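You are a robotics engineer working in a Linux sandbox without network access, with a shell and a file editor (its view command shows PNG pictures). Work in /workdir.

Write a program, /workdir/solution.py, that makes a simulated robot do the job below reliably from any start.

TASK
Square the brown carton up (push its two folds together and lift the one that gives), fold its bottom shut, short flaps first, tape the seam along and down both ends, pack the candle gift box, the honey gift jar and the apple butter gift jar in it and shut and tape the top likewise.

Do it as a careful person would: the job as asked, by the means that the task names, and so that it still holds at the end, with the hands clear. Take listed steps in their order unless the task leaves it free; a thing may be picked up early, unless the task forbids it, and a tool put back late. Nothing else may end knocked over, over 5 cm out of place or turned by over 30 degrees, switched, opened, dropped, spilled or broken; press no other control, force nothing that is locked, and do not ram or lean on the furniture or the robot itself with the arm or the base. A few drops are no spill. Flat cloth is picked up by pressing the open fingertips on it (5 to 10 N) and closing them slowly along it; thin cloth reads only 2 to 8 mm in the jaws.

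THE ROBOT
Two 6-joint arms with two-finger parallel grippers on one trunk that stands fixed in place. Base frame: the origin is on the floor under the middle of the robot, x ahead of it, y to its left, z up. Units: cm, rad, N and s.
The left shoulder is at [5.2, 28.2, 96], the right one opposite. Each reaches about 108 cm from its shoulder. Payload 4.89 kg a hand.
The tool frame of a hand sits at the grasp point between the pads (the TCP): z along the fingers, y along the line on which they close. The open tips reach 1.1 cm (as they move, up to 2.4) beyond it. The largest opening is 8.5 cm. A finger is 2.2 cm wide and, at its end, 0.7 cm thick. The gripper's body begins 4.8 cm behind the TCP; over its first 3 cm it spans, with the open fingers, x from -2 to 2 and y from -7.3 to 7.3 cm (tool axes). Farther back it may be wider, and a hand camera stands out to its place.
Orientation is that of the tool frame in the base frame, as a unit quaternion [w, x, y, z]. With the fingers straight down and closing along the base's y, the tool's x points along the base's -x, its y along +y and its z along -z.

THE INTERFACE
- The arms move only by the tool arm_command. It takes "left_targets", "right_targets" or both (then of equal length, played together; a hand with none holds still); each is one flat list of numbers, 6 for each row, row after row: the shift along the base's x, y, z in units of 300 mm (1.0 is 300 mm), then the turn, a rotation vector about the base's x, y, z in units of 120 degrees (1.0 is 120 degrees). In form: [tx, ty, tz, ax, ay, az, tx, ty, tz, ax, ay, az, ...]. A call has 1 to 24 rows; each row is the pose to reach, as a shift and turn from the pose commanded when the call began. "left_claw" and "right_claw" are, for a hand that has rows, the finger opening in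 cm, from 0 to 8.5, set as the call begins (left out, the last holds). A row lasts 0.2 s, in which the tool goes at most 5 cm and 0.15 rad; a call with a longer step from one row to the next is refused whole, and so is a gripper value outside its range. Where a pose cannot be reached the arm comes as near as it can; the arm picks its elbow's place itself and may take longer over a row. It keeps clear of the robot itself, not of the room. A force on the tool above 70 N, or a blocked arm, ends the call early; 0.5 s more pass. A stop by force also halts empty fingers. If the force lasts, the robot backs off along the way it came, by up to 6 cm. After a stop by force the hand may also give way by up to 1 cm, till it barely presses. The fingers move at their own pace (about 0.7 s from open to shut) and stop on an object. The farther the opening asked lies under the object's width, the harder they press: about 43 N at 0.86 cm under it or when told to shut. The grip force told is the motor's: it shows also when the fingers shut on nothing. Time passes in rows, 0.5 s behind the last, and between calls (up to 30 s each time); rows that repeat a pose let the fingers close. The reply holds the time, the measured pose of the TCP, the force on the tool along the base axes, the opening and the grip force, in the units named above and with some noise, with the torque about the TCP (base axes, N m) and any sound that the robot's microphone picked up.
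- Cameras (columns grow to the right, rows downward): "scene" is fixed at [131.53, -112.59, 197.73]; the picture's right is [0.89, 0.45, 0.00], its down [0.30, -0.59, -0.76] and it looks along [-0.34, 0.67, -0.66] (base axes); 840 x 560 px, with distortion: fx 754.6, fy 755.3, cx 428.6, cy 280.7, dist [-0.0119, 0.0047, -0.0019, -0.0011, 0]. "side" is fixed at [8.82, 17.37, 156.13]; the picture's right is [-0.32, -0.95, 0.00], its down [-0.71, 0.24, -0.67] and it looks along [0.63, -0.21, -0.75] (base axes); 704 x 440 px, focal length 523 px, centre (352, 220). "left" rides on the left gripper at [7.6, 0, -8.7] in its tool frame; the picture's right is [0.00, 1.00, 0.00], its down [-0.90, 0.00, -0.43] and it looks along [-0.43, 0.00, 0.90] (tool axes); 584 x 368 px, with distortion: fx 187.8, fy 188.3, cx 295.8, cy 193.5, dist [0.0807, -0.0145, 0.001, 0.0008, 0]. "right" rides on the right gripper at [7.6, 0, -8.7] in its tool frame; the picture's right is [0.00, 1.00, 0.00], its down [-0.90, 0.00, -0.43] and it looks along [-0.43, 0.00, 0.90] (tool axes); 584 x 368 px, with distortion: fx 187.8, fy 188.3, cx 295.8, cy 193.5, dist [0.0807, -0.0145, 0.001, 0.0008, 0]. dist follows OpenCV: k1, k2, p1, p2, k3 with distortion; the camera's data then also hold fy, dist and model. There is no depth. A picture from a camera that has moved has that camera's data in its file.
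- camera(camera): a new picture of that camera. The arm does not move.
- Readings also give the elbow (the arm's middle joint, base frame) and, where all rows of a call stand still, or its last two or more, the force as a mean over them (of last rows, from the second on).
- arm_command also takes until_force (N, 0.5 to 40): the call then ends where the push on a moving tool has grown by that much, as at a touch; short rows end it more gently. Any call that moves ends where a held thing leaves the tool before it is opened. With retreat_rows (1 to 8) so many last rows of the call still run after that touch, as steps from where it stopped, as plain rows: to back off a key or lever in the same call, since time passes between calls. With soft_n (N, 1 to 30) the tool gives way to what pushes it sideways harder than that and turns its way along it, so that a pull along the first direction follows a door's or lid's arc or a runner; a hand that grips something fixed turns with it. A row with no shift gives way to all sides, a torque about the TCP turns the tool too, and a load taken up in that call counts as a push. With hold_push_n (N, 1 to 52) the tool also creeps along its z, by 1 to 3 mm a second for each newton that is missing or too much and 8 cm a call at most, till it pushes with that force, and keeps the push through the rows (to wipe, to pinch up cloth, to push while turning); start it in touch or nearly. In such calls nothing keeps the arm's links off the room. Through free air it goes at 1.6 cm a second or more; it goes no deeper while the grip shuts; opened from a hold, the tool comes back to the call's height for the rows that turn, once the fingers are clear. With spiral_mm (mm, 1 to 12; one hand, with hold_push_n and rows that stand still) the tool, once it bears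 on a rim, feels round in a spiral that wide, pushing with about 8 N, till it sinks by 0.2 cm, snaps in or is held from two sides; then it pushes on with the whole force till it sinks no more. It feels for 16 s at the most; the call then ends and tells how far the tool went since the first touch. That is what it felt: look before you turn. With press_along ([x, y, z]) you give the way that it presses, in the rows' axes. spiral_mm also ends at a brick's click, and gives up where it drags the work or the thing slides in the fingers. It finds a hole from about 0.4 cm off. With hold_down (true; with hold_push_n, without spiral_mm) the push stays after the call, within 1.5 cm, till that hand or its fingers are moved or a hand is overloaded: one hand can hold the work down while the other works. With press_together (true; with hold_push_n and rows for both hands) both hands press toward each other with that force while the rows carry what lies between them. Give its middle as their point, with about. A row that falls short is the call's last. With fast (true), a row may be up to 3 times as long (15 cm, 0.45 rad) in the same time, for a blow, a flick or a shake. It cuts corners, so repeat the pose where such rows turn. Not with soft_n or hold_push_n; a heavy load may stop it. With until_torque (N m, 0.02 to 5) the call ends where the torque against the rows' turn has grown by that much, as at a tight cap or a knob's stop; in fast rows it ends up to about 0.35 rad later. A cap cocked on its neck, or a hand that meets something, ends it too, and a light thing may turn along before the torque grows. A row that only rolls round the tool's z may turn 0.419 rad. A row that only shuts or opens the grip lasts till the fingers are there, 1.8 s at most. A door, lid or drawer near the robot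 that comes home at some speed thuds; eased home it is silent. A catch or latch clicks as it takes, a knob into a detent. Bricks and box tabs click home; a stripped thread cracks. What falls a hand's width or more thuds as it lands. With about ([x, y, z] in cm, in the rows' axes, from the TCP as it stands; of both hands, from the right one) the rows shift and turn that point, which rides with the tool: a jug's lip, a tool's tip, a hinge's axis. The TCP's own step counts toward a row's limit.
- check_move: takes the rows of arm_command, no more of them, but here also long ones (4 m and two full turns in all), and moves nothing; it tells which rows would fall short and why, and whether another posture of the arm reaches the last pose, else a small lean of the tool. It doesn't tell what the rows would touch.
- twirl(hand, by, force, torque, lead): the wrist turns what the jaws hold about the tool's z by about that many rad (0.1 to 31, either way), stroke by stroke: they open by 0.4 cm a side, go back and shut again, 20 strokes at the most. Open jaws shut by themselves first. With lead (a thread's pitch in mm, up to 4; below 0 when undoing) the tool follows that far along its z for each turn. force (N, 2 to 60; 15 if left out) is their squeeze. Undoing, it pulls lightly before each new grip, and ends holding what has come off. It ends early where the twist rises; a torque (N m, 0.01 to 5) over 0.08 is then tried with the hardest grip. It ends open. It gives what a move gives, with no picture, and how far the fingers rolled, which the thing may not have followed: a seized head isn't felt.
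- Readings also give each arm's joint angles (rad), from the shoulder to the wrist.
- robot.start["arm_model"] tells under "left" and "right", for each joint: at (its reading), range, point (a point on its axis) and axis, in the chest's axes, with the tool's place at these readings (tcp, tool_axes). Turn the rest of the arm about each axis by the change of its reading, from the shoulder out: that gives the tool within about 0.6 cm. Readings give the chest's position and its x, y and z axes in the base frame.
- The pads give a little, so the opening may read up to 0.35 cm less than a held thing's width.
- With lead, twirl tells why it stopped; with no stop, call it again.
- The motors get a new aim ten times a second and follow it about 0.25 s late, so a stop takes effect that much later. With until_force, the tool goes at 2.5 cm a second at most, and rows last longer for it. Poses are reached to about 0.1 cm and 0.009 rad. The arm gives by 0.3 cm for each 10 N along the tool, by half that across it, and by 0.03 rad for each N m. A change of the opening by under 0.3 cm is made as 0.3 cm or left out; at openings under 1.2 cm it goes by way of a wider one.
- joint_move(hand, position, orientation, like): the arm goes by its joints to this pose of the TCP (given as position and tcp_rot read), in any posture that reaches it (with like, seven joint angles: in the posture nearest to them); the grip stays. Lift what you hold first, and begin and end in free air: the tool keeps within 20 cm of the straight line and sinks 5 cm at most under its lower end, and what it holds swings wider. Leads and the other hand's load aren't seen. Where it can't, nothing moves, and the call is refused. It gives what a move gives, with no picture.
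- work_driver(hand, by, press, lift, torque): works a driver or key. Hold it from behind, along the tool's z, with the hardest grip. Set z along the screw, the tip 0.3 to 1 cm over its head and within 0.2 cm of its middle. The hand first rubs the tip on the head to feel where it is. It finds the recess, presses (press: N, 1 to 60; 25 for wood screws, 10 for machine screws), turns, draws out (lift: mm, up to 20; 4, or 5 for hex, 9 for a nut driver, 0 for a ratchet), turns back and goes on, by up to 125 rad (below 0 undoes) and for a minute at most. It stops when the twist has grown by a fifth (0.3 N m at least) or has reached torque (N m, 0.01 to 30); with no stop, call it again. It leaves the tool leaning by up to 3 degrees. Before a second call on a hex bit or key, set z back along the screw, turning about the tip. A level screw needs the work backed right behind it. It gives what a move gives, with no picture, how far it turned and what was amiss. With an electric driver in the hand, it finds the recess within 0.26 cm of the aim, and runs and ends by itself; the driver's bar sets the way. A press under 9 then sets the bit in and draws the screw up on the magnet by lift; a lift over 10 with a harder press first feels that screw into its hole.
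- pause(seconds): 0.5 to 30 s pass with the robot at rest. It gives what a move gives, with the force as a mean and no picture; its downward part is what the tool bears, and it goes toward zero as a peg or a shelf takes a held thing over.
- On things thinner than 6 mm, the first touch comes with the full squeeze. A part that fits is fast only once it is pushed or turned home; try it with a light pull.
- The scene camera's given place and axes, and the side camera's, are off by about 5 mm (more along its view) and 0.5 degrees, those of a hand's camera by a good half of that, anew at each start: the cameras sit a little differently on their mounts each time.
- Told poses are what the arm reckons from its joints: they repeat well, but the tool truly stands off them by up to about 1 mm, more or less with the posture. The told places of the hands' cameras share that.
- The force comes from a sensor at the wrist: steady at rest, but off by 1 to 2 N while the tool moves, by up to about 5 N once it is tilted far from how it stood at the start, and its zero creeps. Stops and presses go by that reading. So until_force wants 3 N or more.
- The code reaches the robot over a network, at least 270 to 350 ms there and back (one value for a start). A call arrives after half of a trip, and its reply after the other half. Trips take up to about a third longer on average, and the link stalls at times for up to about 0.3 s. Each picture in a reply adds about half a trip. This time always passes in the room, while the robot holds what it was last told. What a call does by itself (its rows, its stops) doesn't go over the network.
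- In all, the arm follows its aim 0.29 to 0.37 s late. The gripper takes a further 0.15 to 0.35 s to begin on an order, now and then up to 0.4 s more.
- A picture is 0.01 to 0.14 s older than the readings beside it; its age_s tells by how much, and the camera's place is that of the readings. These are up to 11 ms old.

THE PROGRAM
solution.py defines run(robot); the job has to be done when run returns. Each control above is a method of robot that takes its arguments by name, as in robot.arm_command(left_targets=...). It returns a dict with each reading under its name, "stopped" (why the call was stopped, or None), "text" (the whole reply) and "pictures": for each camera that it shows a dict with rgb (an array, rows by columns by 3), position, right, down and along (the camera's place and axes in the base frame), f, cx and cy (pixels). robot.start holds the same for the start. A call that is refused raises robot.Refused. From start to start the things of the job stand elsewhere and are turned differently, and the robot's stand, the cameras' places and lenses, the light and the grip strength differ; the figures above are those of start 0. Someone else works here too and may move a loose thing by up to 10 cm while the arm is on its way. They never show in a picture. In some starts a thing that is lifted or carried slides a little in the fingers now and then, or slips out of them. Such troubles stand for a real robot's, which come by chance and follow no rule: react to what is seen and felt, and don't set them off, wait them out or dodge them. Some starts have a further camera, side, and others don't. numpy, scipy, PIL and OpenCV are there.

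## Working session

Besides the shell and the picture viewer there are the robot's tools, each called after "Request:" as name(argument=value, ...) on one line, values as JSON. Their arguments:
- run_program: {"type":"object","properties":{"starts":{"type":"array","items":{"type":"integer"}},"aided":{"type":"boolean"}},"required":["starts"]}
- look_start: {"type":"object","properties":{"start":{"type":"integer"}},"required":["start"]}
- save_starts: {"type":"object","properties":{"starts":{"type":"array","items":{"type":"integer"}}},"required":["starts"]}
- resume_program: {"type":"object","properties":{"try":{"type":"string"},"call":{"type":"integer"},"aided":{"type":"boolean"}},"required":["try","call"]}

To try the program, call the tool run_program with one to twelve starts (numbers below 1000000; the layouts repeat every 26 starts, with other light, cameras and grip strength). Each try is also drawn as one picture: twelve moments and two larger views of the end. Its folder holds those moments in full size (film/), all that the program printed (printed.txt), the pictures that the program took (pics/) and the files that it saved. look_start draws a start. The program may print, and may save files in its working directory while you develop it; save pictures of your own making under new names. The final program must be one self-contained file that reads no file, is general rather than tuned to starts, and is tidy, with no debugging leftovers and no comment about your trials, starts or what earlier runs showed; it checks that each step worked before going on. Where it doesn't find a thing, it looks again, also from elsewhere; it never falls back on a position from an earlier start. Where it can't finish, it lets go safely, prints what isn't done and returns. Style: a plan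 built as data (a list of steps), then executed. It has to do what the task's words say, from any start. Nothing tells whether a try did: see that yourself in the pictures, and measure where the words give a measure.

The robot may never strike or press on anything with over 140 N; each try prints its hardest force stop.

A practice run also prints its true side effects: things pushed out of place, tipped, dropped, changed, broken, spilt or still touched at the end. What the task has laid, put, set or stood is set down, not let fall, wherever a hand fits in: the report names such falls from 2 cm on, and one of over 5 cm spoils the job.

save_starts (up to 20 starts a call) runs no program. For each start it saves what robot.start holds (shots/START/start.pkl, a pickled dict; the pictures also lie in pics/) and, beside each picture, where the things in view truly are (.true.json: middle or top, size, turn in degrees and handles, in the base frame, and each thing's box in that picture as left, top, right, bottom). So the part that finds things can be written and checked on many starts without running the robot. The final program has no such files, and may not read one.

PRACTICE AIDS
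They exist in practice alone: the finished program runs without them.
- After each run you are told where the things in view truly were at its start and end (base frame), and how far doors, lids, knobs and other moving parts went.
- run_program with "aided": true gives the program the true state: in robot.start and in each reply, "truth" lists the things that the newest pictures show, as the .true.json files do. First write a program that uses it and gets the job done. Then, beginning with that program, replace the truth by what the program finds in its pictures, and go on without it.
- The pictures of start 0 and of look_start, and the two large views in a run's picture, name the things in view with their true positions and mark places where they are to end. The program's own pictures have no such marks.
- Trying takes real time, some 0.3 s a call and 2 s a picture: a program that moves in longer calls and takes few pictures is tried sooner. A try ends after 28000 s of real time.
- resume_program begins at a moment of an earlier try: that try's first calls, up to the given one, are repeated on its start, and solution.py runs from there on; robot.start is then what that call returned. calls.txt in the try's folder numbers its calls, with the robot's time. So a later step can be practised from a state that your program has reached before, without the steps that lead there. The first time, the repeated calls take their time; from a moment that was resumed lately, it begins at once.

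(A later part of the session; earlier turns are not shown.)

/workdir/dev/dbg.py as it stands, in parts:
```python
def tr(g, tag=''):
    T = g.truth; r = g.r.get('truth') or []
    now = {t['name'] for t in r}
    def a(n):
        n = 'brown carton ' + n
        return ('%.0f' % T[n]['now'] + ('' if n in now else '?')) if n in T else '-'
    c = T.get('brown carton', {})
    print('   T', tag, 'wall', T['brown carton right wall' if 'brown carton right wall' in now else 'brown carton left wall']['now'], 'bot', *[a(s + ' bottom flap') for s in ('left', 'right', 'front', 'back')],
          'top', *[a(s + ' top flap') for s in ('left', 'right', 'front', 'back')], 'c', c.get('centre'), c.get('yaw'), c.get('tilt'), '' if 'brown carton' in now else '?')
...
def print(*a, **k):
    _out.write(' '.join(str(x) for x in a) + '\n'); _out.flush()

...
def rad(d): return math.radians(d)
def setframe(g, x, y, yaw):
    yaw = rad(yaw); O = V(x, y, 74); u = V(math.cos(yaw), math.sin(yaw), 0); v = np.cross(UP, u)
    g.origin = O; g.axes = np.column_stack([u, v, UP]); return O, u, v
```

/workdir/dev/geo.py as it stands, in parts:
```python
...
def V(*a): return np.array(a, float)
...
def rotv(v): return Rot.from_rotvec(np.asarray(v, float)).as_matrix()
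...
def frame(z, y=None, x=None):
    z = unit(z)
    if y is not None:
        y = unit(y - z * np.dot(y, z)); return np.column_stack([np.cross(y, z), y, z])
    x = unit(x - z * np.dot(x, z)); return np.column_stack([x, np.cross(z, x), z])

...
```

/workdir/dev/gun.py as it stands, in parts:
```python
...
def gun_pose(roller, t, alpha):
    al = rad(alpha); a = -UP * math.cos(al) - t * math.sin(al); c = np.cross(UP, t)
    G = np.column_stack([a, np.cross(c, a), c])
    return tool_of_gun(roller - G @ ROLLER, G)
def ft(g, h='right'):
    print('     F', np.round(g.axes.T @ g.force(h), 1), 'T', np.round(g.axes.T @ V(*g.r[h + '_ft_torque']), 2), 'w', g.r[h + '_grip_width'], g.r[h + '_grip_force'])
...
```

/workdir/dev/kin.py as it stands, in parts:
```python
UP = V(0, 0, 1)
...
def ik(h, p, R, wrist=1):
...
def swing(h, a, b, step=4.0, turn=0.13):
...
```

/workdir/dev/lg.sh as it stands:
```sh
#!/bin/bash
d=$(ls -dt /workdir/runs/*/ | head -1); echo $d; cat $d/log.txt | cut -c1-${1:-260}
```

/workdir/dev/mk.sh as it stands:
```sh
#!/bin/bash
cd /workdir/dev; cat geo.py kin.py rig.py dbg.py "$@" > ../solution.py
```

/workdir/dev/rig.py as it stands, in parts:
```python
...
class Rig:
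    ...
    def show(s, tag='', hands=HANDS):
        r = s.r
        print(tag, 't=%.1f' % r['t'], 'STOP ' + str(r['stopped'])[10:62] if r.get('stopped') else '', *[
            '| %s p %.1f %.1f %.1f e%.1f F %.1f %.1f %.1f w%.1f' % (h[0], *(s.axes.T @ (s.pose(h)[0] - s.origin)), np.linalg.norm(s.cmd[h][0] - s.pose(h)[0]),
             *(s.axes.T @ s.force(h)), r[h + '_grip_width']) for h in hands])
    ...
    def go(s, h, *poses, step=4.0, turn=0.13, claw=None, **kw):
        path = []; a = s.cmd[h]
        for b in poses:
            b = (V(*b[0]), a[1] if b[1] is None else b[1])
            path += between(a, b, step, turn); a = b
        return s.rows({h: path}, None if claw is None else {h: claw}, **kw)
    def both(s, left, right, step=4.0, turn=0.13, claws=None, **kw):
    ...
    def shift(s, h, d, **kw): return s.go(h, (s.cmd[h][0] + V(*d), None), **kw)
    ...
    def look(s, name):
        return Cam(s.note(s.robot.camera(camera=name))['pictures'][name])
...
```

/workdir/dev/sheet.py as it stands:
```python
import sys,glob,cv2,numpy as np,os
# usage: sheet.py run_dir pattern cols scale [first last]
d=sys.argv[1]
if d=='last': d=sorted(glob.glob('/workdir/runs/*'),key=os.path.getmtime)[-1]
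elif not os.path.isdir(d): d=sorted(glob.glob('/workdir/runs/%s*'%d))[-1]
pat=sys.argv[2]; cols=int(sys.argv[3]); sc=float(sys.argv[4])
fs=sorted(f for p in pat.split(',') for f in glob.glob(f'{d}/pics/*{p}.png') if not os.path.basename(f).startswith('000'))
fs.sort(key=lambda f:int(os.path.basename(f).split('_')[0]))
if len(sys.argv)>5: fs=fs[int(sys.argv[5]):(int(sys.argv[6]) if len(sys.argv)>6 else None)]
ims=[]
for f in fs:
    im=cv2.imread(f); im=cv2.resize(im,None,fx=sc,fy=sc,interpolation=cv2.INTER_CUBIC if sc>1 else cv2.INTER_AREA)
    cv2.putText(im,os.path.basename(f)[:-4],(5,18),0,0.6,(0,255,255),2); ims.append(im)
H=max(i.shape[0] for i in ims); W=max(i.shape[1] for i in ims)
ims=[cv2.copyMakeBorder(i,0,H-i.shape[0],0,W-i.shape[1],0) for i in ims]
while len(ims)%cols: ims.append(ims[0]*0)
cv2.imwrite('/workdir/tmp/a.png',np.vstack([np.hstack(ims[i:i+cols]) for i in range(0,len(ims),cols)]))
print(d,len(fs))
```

View /workdir/tmp/a.png

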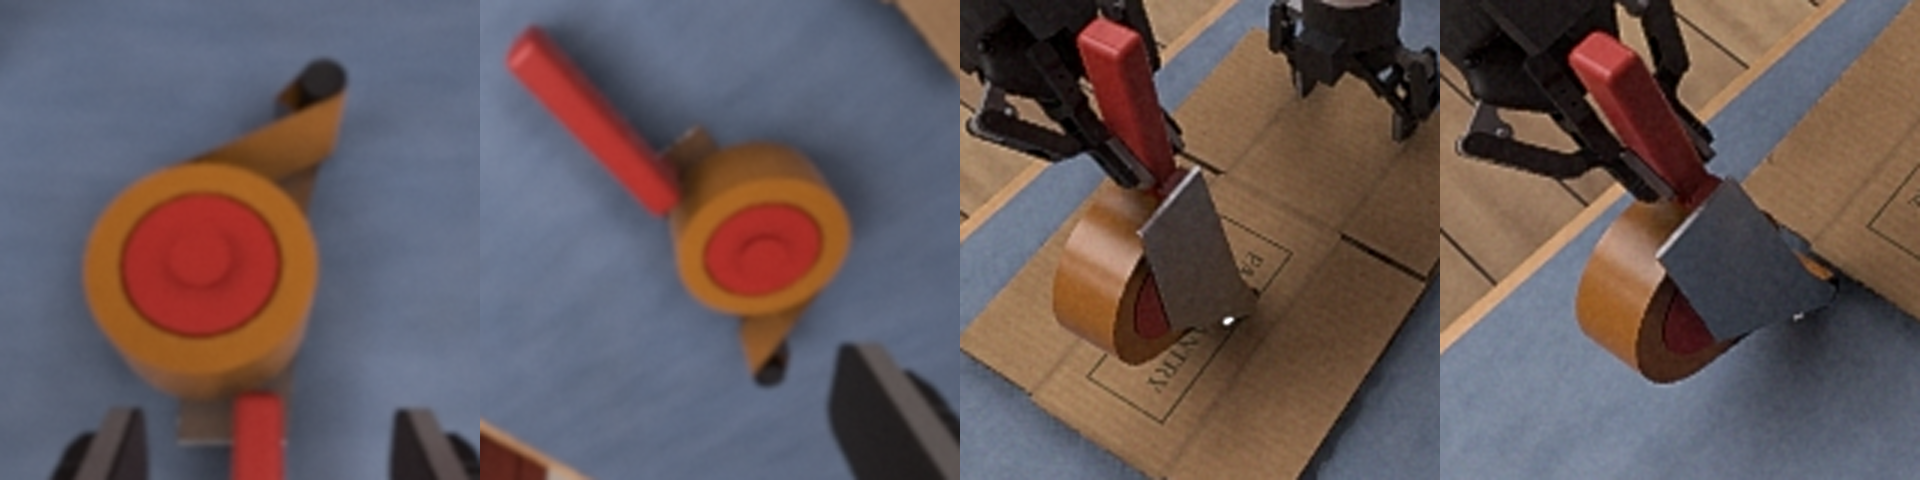

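Request:
resume_program(try="014_start18", call=12)

```text
start 18: the program ran to its end; ended at 47 s after 12 calls; force stops 0; side effects: gift gun is still touched; gift candles is still touched; picture: runs/016_start18/film.png
truly, at the start (base frame, cm): brown carton middle [72.0, -9.8, 74.2], turned -39.0 degrees; candle gift box middle [52.3, 15.0, 75.6], turned 80.0 degrees; brown carton inside top [68.8, -13.6, 81.8], turned -39.0 degrees; honey gift jar middle [37.5, 8.6, 77.0], turned 74.0 degrees; apple butter gift jar middle [46.7, 2.0, 77.0], turned -151.0 degrees; brown carton left bottom flap middle [63.6, -14.5, 74.8], turned to 0.0 degrees (shut 90.0, open 0.0); brown carton front bottom flap middle [66.0, -17.0, 74.2], turned to 0.0 degrees (shut 90.0, open 0.0); brown carton left top flap middle [75.0, -0.6, 74.8], turned to 0.0 degrees (shut 90.0, open 0.0); brown carton back bottom flap middle [77.6, -26.5, 75.1], turned to 0.0 degrees (shut 90.0, open 0.0); brown carton front top flap middle [77.9, -2.5, 74.2], turned to 0.0 degrees (shut 90.0, open 0.0); brown carton left wall middle [69.3, -7.5, 74.8], turned to 2.0 degrees (shut 90.0, open 0.0); brown carton right bottom flap middle [80.6, -28.5, 74.4], turned to -0.0 degrees (shut 90.0, open 0.0); leaflet middle [102.3, 16.4, 87.3], turned -49.0 degrees
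truly, at the end (base frame, cm): candle gift box middle [56.1, 13.3, 75.6], turned 78.0 degrees; brown carton inside top [68.8, -13.6, 81.8], turned -39.0 degrees; honey gift jar middle [37.5, 8.6, 77.0], turned 74.0 degrees; apple butter gift jar middle [46.7, 2.0, 77.0], turned -151.0 degrees; red tape gun middle [85.9, -20.7, 97.3], turned 137.0 degrees; brown carton left wall middle [69.3, -7.5, 74.8], turned to 2.0 degrees (shut 90.0, open 0.0); brown carton left top flap middle [75.0, -0.6, 74.8], turned to 0.0 degrees (shut 90.0, open 0.0); brown carton front top flap middle [77.9, -2.5, 74.2], turned to 0.0 degrees (shut 90.0, open 0.0); brown carton left bottom flap middle [63.6, -14.5, 74.8], turned to 0.0 degrees (shut 90.0, open 0.0); brown carton front bottom flap middle [66.0, -17.0, 74.2], turned to 0.0 degrees (shut 90.0, open 0.0); brown carton back wall middle [83.6, -19.3, 75.1], turned to 178.0 degrees (shut 90.0, open 0.0); brown carton right wall middle [86.3, -21.5, 74.4], turned to 2.0 degrees (shut 90.0, open 0.0); brown carton back bottom flap middle [77.6, -26.5, 75.1], turned to 0.0 degrees (shut 90.0, open 0.0); brown carton right bottom flap middle [80.6, -28.5, 74.4], turned to -0.0 degrees (shut 90.0, open 0.0); brown carton back top flap middle [89.5, -12.0, 75.1], turned to 0.0 degrees (shut 90.0, open 0.0); brown carton right top flap middle [92.0, -14.6, 74.4], turned to -0.0 degrees (shut 90.0, open 0.0)
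truly, parts that move: brown carton left bottom flap turns from 90 (shut) to 0 (open) degrees: 0 at the start, 0 to 0 on the way, 0 at the end; brown carton front bottom flap turns from 90 (shut) to 0 (open) degrees: 0 at the start, 0 to 0 on the way, 0 at the end; brown carton left top flap turns from 90 (shut) to 0 (open) degrees: 0 at the start, 0 to 0 on the way, 0 at the end; brown carton back bottom flap turns from 90 (shut) to 0 (open) degrees: 0 at the start, 0 to 0 on the way, 0 at the end; brown carton front top flap turns from 90 (shut) to 0 (open) degrees: 0 at the start, 0 to 0 on the way, 0 at the end; brown carton left wall turns from 90 (shut) to 0 (open) degrees: 2 at the start, 2 to 2 on the way, 2 at the end; brown carton right bottom flap turns from 90 (shut) to 0 (open) degrees: -0 at the start, -0 to -0 on the way, -0 at the end; brown carton back wall turns from 90 (shut) to 0 (open) degrees: 178 at the start, 178 to 178 on the way, 178 at the end
```

```bash
cd /workdir/dev; ./lg.sh | tail -5; python3 sheet.py last left 2 1.6
```

```text
   !! ['the left forearm leant on something, up to 21 N', 'hardest press of base, trunk or arm so far: 90 N', 'stops so far: 2']
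   !! ['the left forearm leant on something, up to 105 N', 'hardest press of base, trunk or arm so far: 100 N', 'stops so far: 3']
 t=44.7 STOP  row 3 (left hand): the arm was blocked (forearm on  | l p -5.1 4.3 22.9 e0.0 F 2.5 3.3 -4.4 w8.5 | r p 20.2 -0.5 29.2 e0.1 F 1.9 0.5 -4.4 w2.2
   !! ['the left forearm leant on something, up to 69 N', 'hardest press of base, trunk or arm so far: 100 N', 'stops so far: 4']
 t=46.5 STOP  row 3 (left hand): the arm was blocked (forearm on  | l p -4.8 4.4 23.6 e0.0 F 2.3 3.4 -4.9 w8.5 | r p 20.2 -0.4 29.1 e0.1 F 2.2 0.4 -4.8 w2.2
/workdir/runs/016_start18 4
```

View /workdir/tmp/a.png

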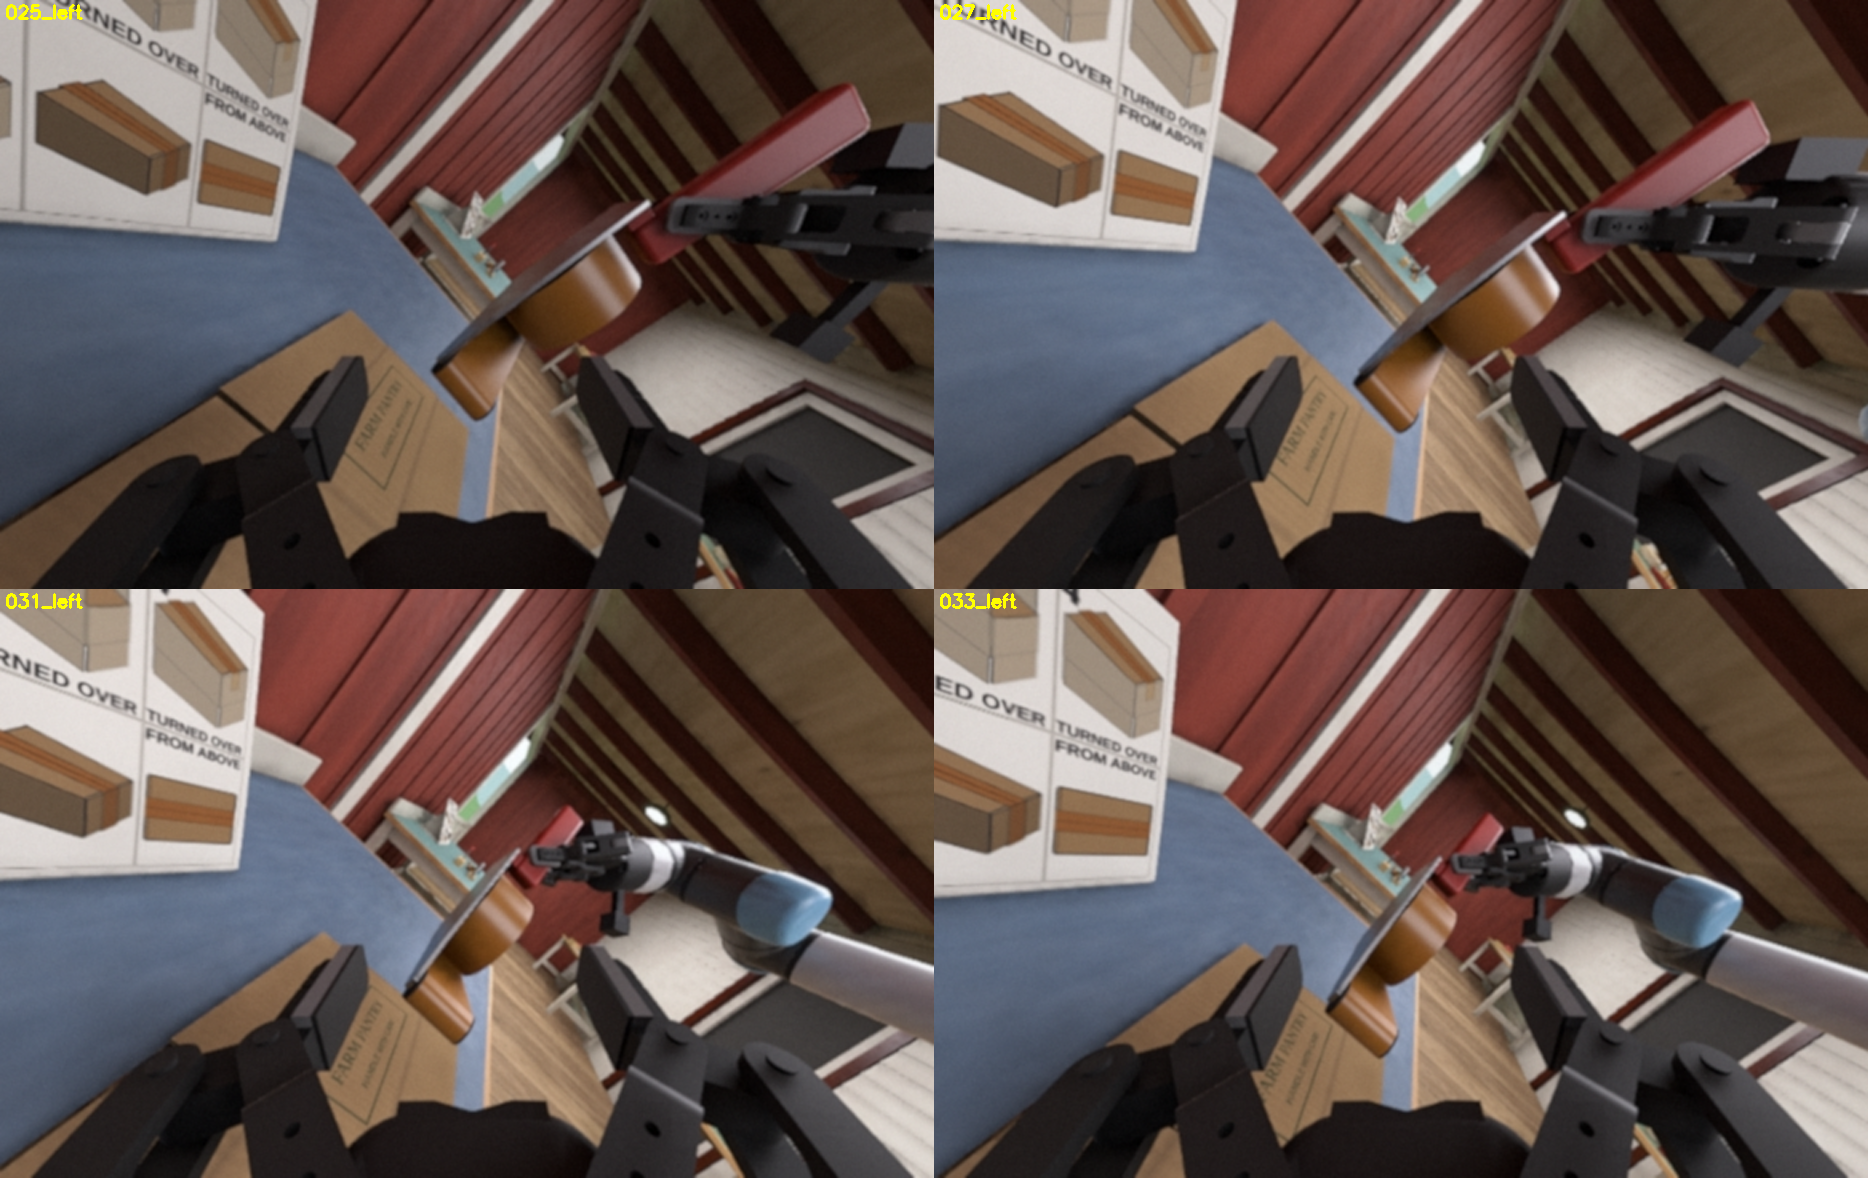

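```bash
cd /workdir/dev; cat > e5.py <<'E'
def run(robot):
    g = Rig(robot); O, u, v = setframe(g, 72, -9.8, -39)
    R0 = frame(-UP, x=-u)
    g.go('left', (O - u * 8 + UP * 10, R0), (O - u * 8 + UP * 4, R0), claw=8.5)
    g.shift('left', (0, 0, -3), step=0.3, until_force=6); g.shift('left', (0, 0, -0.8)); g.show()
    for al, off, pen in ((0, 0, 1.0), (-42, 0, 0.6), (25, 0, 0.8), (0, -9, 1.0)):
        P = O + u * 24 + UP * 2.4 + v * off
        g.go('right', gun_pose(P + UP * 4, -u, al), gun_pose(P + UP * 1.5, -u, al)); g.show('al %d' % al); ft(g)
        g.shift('right', (0, 0, -4), step=0.3, until_force=6); g.show()
        g.shift('right', (0, 0, -pen)); g.show(); ft(g)
        for k in range(2):
            g.shift('right', -u * 3, step=0.5); g.show(); ft(g)
        g.shift('right', (0, 0, 2), step=0.5); g.show(); ft(g)
        g.look('scene'); g.look('right')
E
./mk.sh gun.py e5.py
```

```text
(no output)
```

Request:
resume_program(try="014_start18", call=12)

```text
start 18: the program ran to its end; ended at 85 s after 35 calls; force stops 0; side effects: gift carton left bottom is still touched; gift gun is still touched; picture: runs/017_start18/film.png
truly, at the start (base frame, cm): brown carton middle [72.0, -9.8, 74.2], turned -39.0 degrees; candle gift box middle [52.3, 15.0, 75.6], turned 80.0 degrees; brown carton inside top [68.8, -13.6, 81.8], turned -39.0 degrees; honey gift jar middle [37.5, 8.6, 77.0], turned 74.0 degrees; apple butter gift jar middle [46.7, 2.0, 77.0], turned -151.0 degrees; brown carton left bottom flap middle [63.6, -14.5, 74.8], turned to 0.0 degrees (shut 90.0, open 0.0); brown carton front bottom flap middle [66.0, -17.0, 74.2], turned to 0.0 degrees (shut 90.0, open 0.0); brown carton left top flap middle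 [75.0, -0.6, 74.8], turned to 0.0 degrees (shut 90.0, open 0.0); brown carton back bottom flap middle [77.6, -26.5, 75.1], turned to 0.0 degrees (shut 90.0, open 0.0); brown carton front top flap middle [77.9, -2.5, 74.2], turned to 0.0 degrees (shut 90.0, open 0.0); brown carton left wall middle [69.3, -7.5, 74.8], turned to 2.0 degrees (shut 90.0, open 0.0); brown carton right bottom flap middle [80.6, -28.5, 74.4], turned to -0.0 degrees (shut 90.0, open 0.0); leaflet middle [102.3, 16.4, 87.3], turned -49.0 degrees
truly, at the end (base frame, cm): brown carton middle [68.2, -4.6, 74.2], turned -50.0 degrees; candle gift box middle [52.3, 15.0, 75.6], turned 80.0 degrees; brown carton inside top [64.4, -7.7, 81.8], turned -50.0 degrees; honey gift jar middle [37.5, 8.6, 77.0], turned 74.0 degrees; apple butter gift jar middle [46.7, 2.0, 77.0], turned -151.0 degrees; brown carton left wall middle [65.9, -1.8, 74.8], turned to 2.0 degrees (shut 90.0, open 0.0); brown carton left bottom flap middle [59.0, -7.6, 74.8], turned to 0.4 degrees (shut 90.0, open 0.0); brown carton front bottom flap middle [61.0, -10.5, 74.2], turned to 0.0 degrees (shut 90.0, open 0.0); brown carton left top flap middle [72.9, 3.9, 74.8], turned to 0.0 degrees (shut 90.0, open 0.0); brown carton front top flap middle [75.4, 1.4, 74.2], turned to 0.0 degrees (shut 90.0, open 0.0); red tape gun middle [83.1, -32.3, 90.6], turned -132.0 degrees; brown carton back wall middle [77.7, -16.1, 75.1], turned to 178.0 degrees (shut 90.0, open 0.0); brown carton back bottom flap middle [70.5, -22.1, 75.1], turned to 0.0 degrees (shut 90.0, open 0.0); brown carton back top flap middle [85.0, -10.1, 75.1], turned to 0.0 degrees (shut 90.0, open 0.0); brown carton right top flap middle [86.9, -13.1, 74.4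], turned to -0.0 degrees (shut 90.0, open 0.0); leaflet middle [102.3, 16.4, 87.3], turned -49.0 degrees
truly, parts that move: brown carton left bottom flap turns from 90 (shut) to 0 (open) degrees: 0 at the start, 0 to 0.4 on the way, 0.4 at the end; brown carton front bottom flap turns from 90 (shut) to 0 (open) degrees: 0 at the start, 0 to 0 on the way, 0 at the end; brown carton left top flap turns from 90 (shut) to 0 (open) degrees: 0 at the start, 0 to 0 on the way, 0 at the end; brown carton back bottom flap turns from 90 (shut) to 0 (open) degrees: 0 at the start, 0 to 0 on the way, 0 at the end; brown carton front top flap turns from 90 (shut) to 0 (open) degrees: 0 at the start, 0 to 0 on the way, 0 at the end; brown carton left wall turns from 90 (shut) to 0 (open) degrees: 2 at the start, 2 to 2 on the way, 2 at the end; brown carton right bottom flap turns from 90 (shut) to 0 (open) degrees: -0 at the start, -0 to -0 on the way, 0 at the end; brown carton back wall turns from 90 (shut) to 0 (open) degrees: 178 at the start, 178 to 178 on the way, 178 at the end
```

```bash
cd /workdir/dev; ./lg.sh | sed 's/| l p[^|]*//' | grep -v '^     F'; python3 sheet.py last scene,right 4 0.6
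```

```text
/workdir/runs/017_start18/
 t=34.8  | r p 45.3 -6.4 33.2 e0.1 F 1.9 -0.6 -4.2 w2.2
al 0 t=37.1  | r p 27.2 -0.3 23.8 e0.1 F 1.7 -0.5 -4.3 w2.2
 t=39.2 STOP  row 6 (right hand): the force on the tool changed b | r p 27.2 -0.4 22.8 e0.0 F 2.2 -0.5 -0.4 w2.2
 t=40.5  | r p 27.2 -0.4 22.5 e0.7 F 2.6 -0.5 10.3 w2.2
 t=42.6  | r p 24.3 -0.5 22.6 e0.8 F 4.4 -0.5 12.6 w2.2
 t=44.8  | r p 21.3 -0.5 22.7 e1.0 F 4.1 -0.1 13.7 w2.2
 t=46.5  | r p 21.2 -0.4 23.7 e0.1 F 1.8 -0.8 -4.7 w2.2
   !! ['right hand out of reach, approached as far as the arm can: row 6 (row 6: joint 3 at its end (1 is at the shoulder); short by 3.2 cm and 0.122 rad)']
al -42 t=49.9  | r p 36.4 -0.5 19.8 e4.6 F 2.3 0.6 -0.8 w2.2
 t=51.7 STOP  row 4 (right hand): the force on the tool changed b | r p 36.3 -0.6 19.5 e0.0 F 3.2 0.5 1.4 w2.2
 t=53.1  | r p 36.2 -0.7 19.1 e0.3 F 2.9 0.5 6.2 w2.2
 t=55.4  | r p 33.5 -0.5 19.1 e0.3 F 3.7 0.4 5.9 w2.3
 t=57.5  | r p 30.5 -0.5 19.0 e0.2 F 3.8 0.6 6.7 w2.3
 t=59.3  | r p 30.6 -0.4 20.7 e0.4 F 1.8 -0.2 -4.6 w2.2
al 25 t=63.3  | r p 18.7 -0.2 23.5 e0.3 F 2.9 -1.7 3.0 w2.2
 t=64.8 STOP  row 3 (right hand): the force on the tool changed b | r p 18.7 -0.2 23.4 e0.0 F 1.9 -1.1 -1.1 w2.2
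 t=66.0  | r p 18.7 -0.2 23.2 e0.6 F 0.3 -1.2 8.1 w2.2
 t=68.1  | r p 15.9 -0.2 23.0 e0.5 F 4.1 -1.7 5.1 w2.2
 t=70.4  | r p 12.9 -0.2 22.9 e0.4 F 6.6 -1.6 2.2 w2.2
 t=72.2  | r p 12.7 -0.2 24.7 e0.1 F 2.9 -1.2 -1.9 w2.2
al 0 t=75.3  | r p 27.3 -9.5 24.7 e0.9 F 2.8 0.2 11.0 w2.2
 t=76.8 STOP  row 3 (right hand): the force on the tool changed b | r p 27.3 -9.4 24.7 e0.0 F 1.5 0.1 0.1 w2.2
 t=77.9  | r p 27.3 -9.5 24.7 e1.0 F 4.3 -0.0 18.3 w2.2
 t=80.1  | r p 24.3 -9.5 24.5 e0.9 F 4.2 0.5 15.4 w2.2
 t=82.3  | r p 21.3 -9.5 24.2 e0.5 F 4.4 0.1 7.6 w2.2
 t=84.3  | r p 21.2 -9.5 25.6 e0.1 F 1.5 -0.9 -4.9 w2.2
/workdir/runs/017_start18 8
```

View /workdir/tmp/a.png

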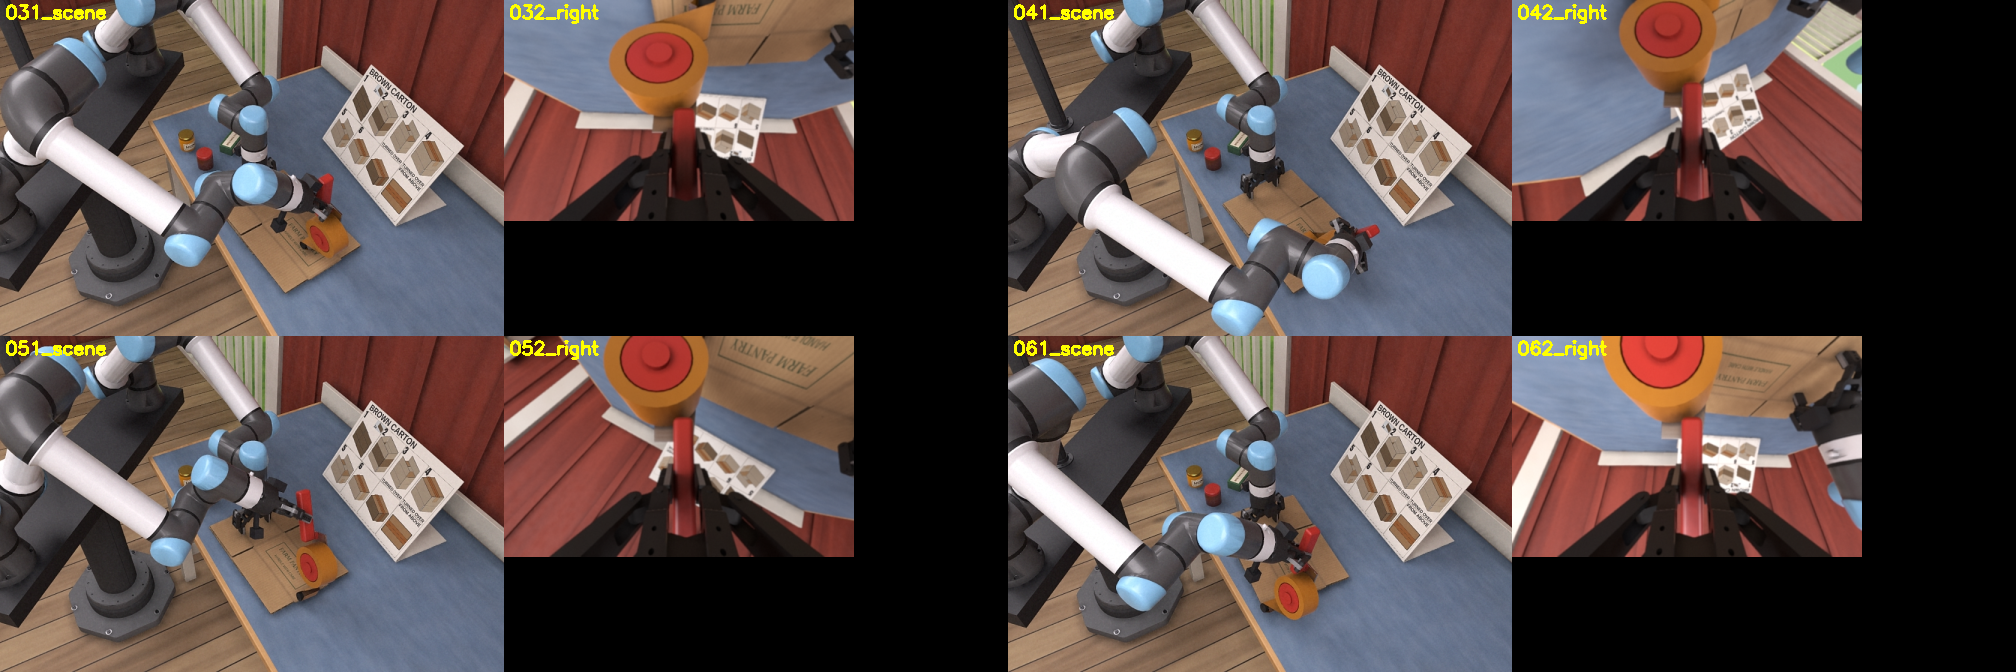

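```bash
cd /workdir/dev; cat > e5.py <<'E'
def run(robot):
    g = Rig(robot); O, u, v = setframe(g, 72, -9.8, -39)
    for al, off, pen in ((0, -1, 0.6), ):
        P = O - u * 3.5 + UP * 2.2 + v * off
        g.go('right', gun_pose(P + UP * 6, -v, al), gun_pose(P + UP * 1.5, -v, al)); g.show('al %d' % al); ft(g)
        g.shift('right', (0, 0, -4), step=0.3, until_force=6); g.show()
        g.shift('right', (0, 0, -pen)); g.show(); ft(g)
        for k in range(3):
            g.shift('right', -v * 2, step=0.5); g.show(); ft(g); tr(g)
        g.shift('right', (0, 0, 5), step=0.5); g.show(); ft(g); tr(g)
        g.look('scene'); g.look('right'); g.look('side')
E
./mk.sh gun.py e5.py; sed -i "s/T\['brown carton right wall' if 'brown carton right wall' in now else 'brown carton left wall'\]\['now'\]/wall(g)/" dbg.py; ./mk.sh gun.py e5.py
```

```text
(no output)
```

Request:
resume_program(try="014_start18", call=12, aided=true)

```text
start 18: the program ran to its end; ended at 45 s after 10 calls; force stops 0; side effects: gift gun is still touched; picture: runs/018_start18/film.png
truly, at the start (base frame, cm): brown carton middle [72.0, -9.8, 74.2], turned -39.0 degrees; candle gift box middle [52.3, 15.0, 75.6], turned 80.0 degrees; brown carton inside top [68.8, -13.6, 81.8], turned -39.0 degrees; honey gift jar middle [37.5, 8.6, 77.0], turned 74.0 degrees; apple butter gift jar middle [46.7, 2.0, 77.0], turned -151.0 degrees; brown carton left bottom flap middle [63.6, -14.5, 74.8], turned to 0.0 degrees (shut 90.0, open 0.0); brown carton front bottom flap middle [66.0, -17.0, 74.2], turned to 0.0 degrees (shut 90.0, open 0.0); brown carton left top flap middle [75.0, -0.6, 74.8], turned to 0.0 degrees (shut 90.0, open 0.0); brown carton back bottom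 flap middle [77.6, -26.5, 75.1], turned to 0.0 degrees (shut 90.0, open 0.0); brown carton front top flap middle [77.9, -2.5, 74.2], turned to 0.0 degrees (shut 90.0, open 0.0); brown carton left wall middle [69.3, -7.5, 74.8], turned to 2.0 degrees (shut 90.0, open 0.0); brown carton right bottom flap middle [80.6, -28.5, 74.4], turned to -0.0 degrees (shut 90.0, open 0.0); leaflet middle [102.3, 16.4, 87.3], turned -49.0 degrees
truly, at the end (base frame, cm): brown carton middle [72.0, -9.8, 74.2], turned -39.0 degrees; candle gift box middle [52.3, 15.0, 75.6], turned 80.0 degrees; brown carton inside top [68.8, -13.6, 81.8], turned -39.0 degrees; honey gift jar middle [37.5, 8.6, 77.0], turned 74.0 degrees; apple butter gift jar middle [46.7, 2.0, 77.0], turned -151.0 degrees; red tape gun middle [67.7, -9.0, 94.8], turned 139.0 degrees; brown carton left wall middle [69.3, -7.6, 74.8], turned to 2.0 degrees (shut 90.0, open 0.0); brown carton left bottom flap middle [63.5, -14.5, 74.8], turned to 0.4 degrees (shut 90.0, open 0.0); brown carton front bottom flap middle [66.0, -17.0, 74.2], turned to -0.0 degrees (shut 90.0, open 0.0); brown carton left top flap middle [75.0, -0.6, 74.8], turned to 0.0 degrees (shut 90.0, open 0.0); brown carton front top flap middle [77.9, -2.5, 74.2], turned to 0.0 degrees (shut 90.0, open 0.0); brown carton back wall middle [83.6, -19.3, 75.1], turned to 178.0 degrees (shut 90.0, open 0.0); brown carton back bottom flap middle [77.6, -26.5, 75.1], turned to 0.0 degrees (shut 90.0, open 0.0); brown carton back top flap middle [89.5, -12.0, 75.1], turned to 0.0 degrees (shut 90.0, open 0.0); brown carton right wall middle [86.3, -21.5, 74.4], turned to 2.0 degrees (shut 90.0, open 0.0); brown carton right bottom flap middle [80.6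, -28.5, 74.4], turned to -0.0 degrees (shut 90.0, open 0.0)
truly, parts that move: brown carton left bottom flap turns from 90 (shut) to 0 (open) degrees: 0 at the start, 0 to 0.4 on the way, 0.4 at the end; brown carton front bottom flap turns from 90 (shut) to 0 (open) degrees: 0 at the start, 0 to 0 on the way, -0 at the end; brown carton left top flap turns from 90 (shut) to 0 (open) degrees: 0 at the start, 0 to 0 on the way, 0 at the end; brown carton back bottom flap turns from 90 (shut) to 0 (open) degrees: 0 at the start, 0 to 0 on the way, 0 at the end; brown carton front top flap turns from 90 (shut) to 0 (open) degrees: 0 at the start, 0 to 0 on the way, 0 at the end; brown carton left wall turns from 90 (shut) to 0 (open) degrees: 2 at the start, 2 to 2 on the way, 2 at the end; brown carton right bottom flap turns from 90 (shut) to 0 (open) degrees: -0 at the start, -0 to -0 on the way, -0 at the end; brown carton back wall turns from 90 (shut) to 0 (open) degrees: 178 at the start, 178 to 178 on the way, 178 at the end
```

```bash
cd /workdir/dev; ./lg.sh | sed 's/| l p[^|]*//' | grep -v '^     F'; python3 sheet.py last scene,right,side 3 0.8
```

```text
/workdir/runs/018_start18/
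al 0 t=31.6  | r p -3.1 2.3 23.5 e0.1 F 0.6 1.1 -4.2 w2.2
 t=33.6 STOP  row 6 (right hand): the force on the tool changed b | r p -3.1 2.2 22.6 e0.0 F 0.8 1.2 -3.2 w2.2
 t=34.8  | r p -3.0 2.2 22.6 e0.6 F 0.5 2.6 10.7 w2.2
 t=36.5  | r p -3.1 0.3 22.6 e0.6 F 0.8 3.3 10.3 w2.2
   T  wall 2.0 bot 0 -0 0 0 top 0 -0 0 0 c [72.0, -9.8, 74.2] -39.0 0 
 t=38.4  | r p -3.0 -1.7 22.6 e0.6 F 0.5 3.0 10.9 w2.2
   T  wall 2.0 bot 0 -0 0 0 top 0 -0 0 0 c [72.0, -9.8, 74.2] -39.0 0 
 t=40.1  | r p -3.1 -3.7 22.5 e0.6 F 0.9 3.4 11.4 w2.2
   T  wall 2.0 bot 0 -0 -0 0 top 0 -0 0 0 c [72.0, -9.8, 74.2] -39.0 0 
 t=43.2  | r p -3.1 -3.8 27.0 e0.0 F 1.2 1.4 -5.1 w2.2
   T  wall 2.0 bot 0 -0 -0 0 top 0 -0 0 0 c [72.0, -9.8, 74.2] -39.0 0 
/workdir/runs/018_start18 3
```

View /workdir/tmp/a.png

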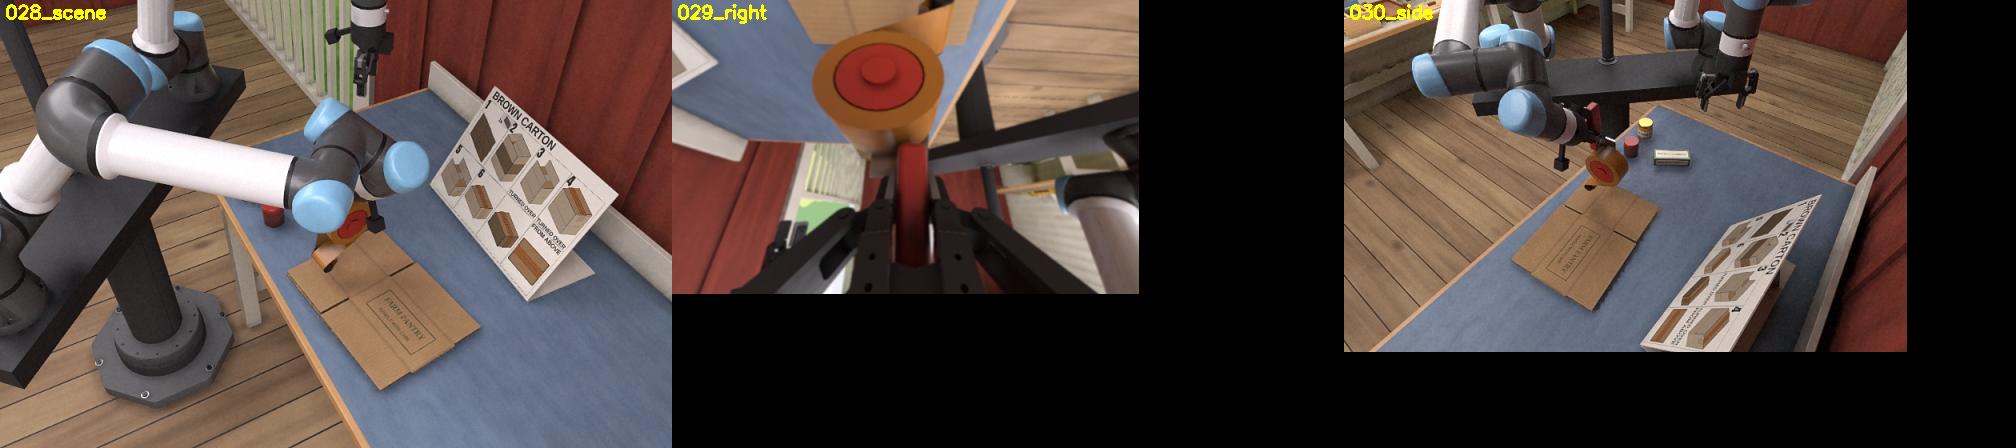

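```bash
cd /workdir/dev
cat >> kin.py <<'E'

def arm_balls(h, p, R):
    q, reach = ik(h, p, R)
    if q is None: return None
    e = V(math.cos(q[0]), math.sin(q[0]), 0); n = V(-e[1], e[0], 0)
    psi = q[1] + q[2] - q[3]; m = e * math.cos(psi) - UP * math.sin(psi)
    s = V(6, -42, 96)
    el = s + 42.5 * (e * math.sin(q[1]) + UP * math.cos(q[1]))
    w1 = el + 39.2 * (e * math.sin(q[1] + q[2]) + UP * math.cos(q[1] + q[2]))
    B = [(*(s + (el - s) * k + 13.8 * n), 6.2) for k in (0.5, 0.75, 1.0)] + [(*(el + 6 * n), 6.2), (*el, 6.2)]
    B += [(*(el + (w1 - el) * k + 0.7 * n), 4.5) for k in (0.2, 0.36, 0.52, 0.68, 0.84)]
    B += [(*(w1 + k * n), 4.5) for k in (-1.5, 4, 9)] + [(*(w1 + 13.4 * n + k * m), 4.5) for k in (-1.5, 4)]
    B = np.array(B)
    if h == 'left': B[:, 1] *= -1
    T = np.array([(0, 0, -25.7, 4.5), (0, 0, -20, 4.3), (0, 0, -15, 4.0), (0, 0, -11, 4.0), (7.8, 0, -9.5, 2.6), (4.5, 0, -11.5, 2.0), (0, 3.5, -6, 2.5), (0, -3.5, -6, 2.5)])
    T[:, :3] = p + T[:, :3] @ R.T
    return np.vstack([B, T]), q, reach
E
cat >> dbg.py <<'E'
def chk(tag, L=None, R=None):
    out = []; B = {}
    for h, x in (('left', L), ('right', R)):
        if x is None: continue
        B[h], q, m = arm_balls(h, *x)
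        out.append('%s q%s reach %.1f low %.1f' % (h[0], np.round(q, 1), m, (B[h][:, 2] - B[h][:, 3]).min() - 74))
    if len(B) == 2:
        a, b = B['left'], B['right']; out.append('gap %.1f' % (np.linalg.norm(a[:, None, :3] - b[None, :, :3], axis=2) - a[:, None, 3] - b[None, :, 3]).min())
    print('   chk', tag, *out)
E
cat > fl.py <<'E'
def tip_reach(w): return float(np.interp(w, [0, 3, 5, 7, 8.5], [2.4, 2.3, 2.05, 1.6, 1.1]))
def touch(P, n, R, w):
    k = -R.T @ n; tip = V(0, 0, tip_reach(w))
    return P - R @ tip + n * (1.1 * abs(k[0]) + (w / 2 + 0.7) * abs(k[1])), R
def side_pose(c, out, roll_axis, roll, gap, w=6.0, gamma=60):
    d = rotv(roll_axis * rad(roll)) @ -UP; z = -out * math.cos(rad(gamma)) + d * math.sin(rad(gamma))
    return touch(c + out * (11.35 + gap), out, frame(z, x=out), w)
def tip_poses(c, u, roll, gap): return side_pose(c, -u, u, roll, gap), side_pose(c, u, u, roll, gap)
def two(g, pairs, **kw): return g.both([p[0] for p in pairs], [p[1] for p in pairs], **kw)
def yaw_dir(d): return V(math.cos(rad(d)), math.sin(rad(d)), 0)
def flap_pose(c, out, half, th, r, lean, w, gap=0.0):
    t = rad(th); l = rad(lean)
    d = UP * math.cos(t) - out * math.sin(t); n = out * math.cos(t) + UP * math.sin(t)
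    R = frame(-UP * math.cos(l) - out * math.sin(l), x=out)
    return touch(c + out * half + d * r + n * (0.35 + gap), n, R, w)
E
cat > e6.py <<'E'
def run(robot):
    g = Rig(robot); O, u, v = setframe(g, 69.5, -8.1, -39)
    c0 = O + UP * 7.85; c1 = V(68, -2, 74 + 13.05); u1 = yaw_dir(-45)
    r0 = 55
    chk('a', *tip_poses(c0, u, r0, 0)); chk('b', *tip_poses(c1, u1, r0 - 90, 0))
    g.shift('right', u * 3)
    two(g, [tip_poses(c0 + UP * 5, u, 20, 5), tip_poses(c0, u, r0, 2)], claws={'left': 6, 'right': 6}); g.show()
    two(g, [tip_poses(c0, u, r0, 0.3)], step=0.5); g.show(); tr(g)
    two(g, [tip_poses(c0, u, r0, -0.3)], step=0.2); g.show(); tr(g); g.look('scene')
    P = []
    for k in np.linspace(0, 1, 13):
        a = rad(90 * k); c = c0 + (c1 - c0) * k; c[2] = 74 + 7.85 * math.cos(a) + 13.05 * math.sin(a) + 1.5
        P.append(tip_poses(c, yaw_dir(-39 - 6 * k), r0 - 90 * k, -0.3))
    two(g, P, step=1.5); g.show(); tr(g); g.look('scene')
    two(g, [tip_poses(c1, u1, r0 - 90, -0.3)], step=0.4); g.show(); tr(g)
    two(g, [tip_poses(c1, u1, r0 - 90, 0.5), tip_poses(c1, u1, r0 - 90, 3)], step=0.6); g.show(); tr(g); g.look('scene')
    print([t for t in g.r['truth'] if 'wall' in t['name'] or t['name'] == 'brown carton' or 'inside' in t['name']])
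E
./mk.sh gun.py fl.py e6.py
```

```text
(no output)
```

Request:
resume_program(try="012_start18", call=22, aided=true)

```text
start 18: the program ran to its end; ended at 89 s after 11 calls; force stops 0; side effects: none; picture: runs/019_start18/film.png
truly, at the start (base frame, cm): brown carton middle [72.0, -9.8, 74.2], turned -39.0 degrees; candle gift box middle [52.3, 15.0, 75.6], turned 80.0 degrees; brown carton inside top [68.8, -13.6, 81.8], turned -39.0 degrees; honey gift jar middle [37.5, 8.6, 77.0], turned 74.0 degrees; apple butter gift jar middle [46.7, 2.0, 77.0], turned -151.0 degrees; brown carton left bottom flap middle [63.6, -14.5, 74.8], turned to 0.0 degrees (shut 90.0, open 0.0); brown carton front bottom flap middle [66.0, -17.0, 74.2], turned to 0.0 degrees (shut 90.0, open 0.0); brown carton left top flap middle [75.0, -0.6, 74.8], turned to 0.0 degrees (shut 90.0, open 0.0); brown carton back bottom flap middle [77.6, -26.5, 75.1], turned to 0.0 degrees (shut 90.0, open 0.0); brown carton front top flap middle [77.9, -2.5, 74.2], turned to 0.0 degrees (shut 90.0, open 0.0); brown carton left wall middle [69.3, -7.5, 74.8], turned to 2.0 degrees (shut 90.0, open 0.0); brown carton right bottom flap middle [80.6, -28.5, 74.4], turned to -0.0 degrees (shut 90.0, open 0.0); leaflet middle [102.3, 16.4, 87.3], turned -49.0 degrees
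truly, at the end (base frame, cm): brown carton middle [64.2, -7.0, 87.1], turned -45.0 degrees; candle gift box middle [52.3, 15.0, 75.6], turned 80.0 degrees; brown carton inside top [69.6, -1.5, 92.1], turned -45.0 degrees; honey gift jar middle [37.5, 8.6, 77.0], turned 74.0 degrees; apple butter gift jar middle [46.7, 2.0, 77.0], turned -151.0 degrees; brown carton right wall middle [77.5, -9.4, 87.1], turned to 89.9 degrees (shut 90.0, open 0.0); brown carton left wall middle [61.6, 6.3, 87.1], turned to 89.9 degrees (shut 90.0, open 0.0); brown carton right bottom flap middle [77.5, -9.4, 96.1], turned to -0.0 degrees (shut 90.0, open 0.0); brown carton left bottom flap middle [61.6, 6.3, 96.1], turned to -0.0 degrees (shut 90.0, open 0.0); brown carton left top flap middle [61.6, 6.3, 78.2], turned to -0.0 degrees (shut 90.0, open 0.0); brown carton right top flap middle [77.5, -9.4, 78.2], turned to -0.0 degrees (shut 90.0, open 0.0); brown carton front bottom flap middle [64.2, -7.0, 96.5], turned to 0.1 degrees (shut 90.0, open 0.0); brown carton back wall middle [75.0, 3.9, 87.1], turned to 90.1 degrees (shut 90.0, open 0.0); brown carton back bottom flap middle [75.0, 3.9, 96.5], turned to -0.0 degrees (shut 90.0, open 0.0); brown carton front top flap middle [64.2, -7.0, 77.8], turned to 1.2 degrees (shut 90.0, open 0.0); brown carton back top flap middle [74.9, 3.9, 77.8], turned to 0.7 degrees (shut 90.0, open 0.0)
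truly, parts that move: brown carton left bottom flap turns from 90 (shut) to 0 (open) degrees: 0 at the start, 0 to 0 on the way, -0 at the end; brown carton front bottom flap turns from 90 (shut) to 0 (open) degrees: 0 at the start, 0 to 0.1 on the way, 0.1 at the end; brown carton left top flap turns from 90 (shut) to 0 (open) degrees: 0 at the start, 0 to 0 on the way, -0 at the end; brown carton back bottom flap turns from 90 (shut) to 0 (open) degrees: 0 at the start, 0 to 0 on the way, -0 at the end; brown carton front top flap turns from 90 (shut) to 0 (open) degrees: 0 at the start, 0 to 3.1 on the way, 1.2 at the end; brown carton left wall turns from 90 (shut) to 0 (open) degrees: 2 at the start, 2 to 133.3 on the way, 89.9 at the end; brown carton right bottom flap turns from 90 (shut) to 0 (open) degrees: -0 at the start, -0 to -0 on the way, -0 at the end; brown carton right wall turns from 90 (shut) to 0 (open) degrees: 2 at the start, 2 to 133.3 on the way, 89.9 at the end
```

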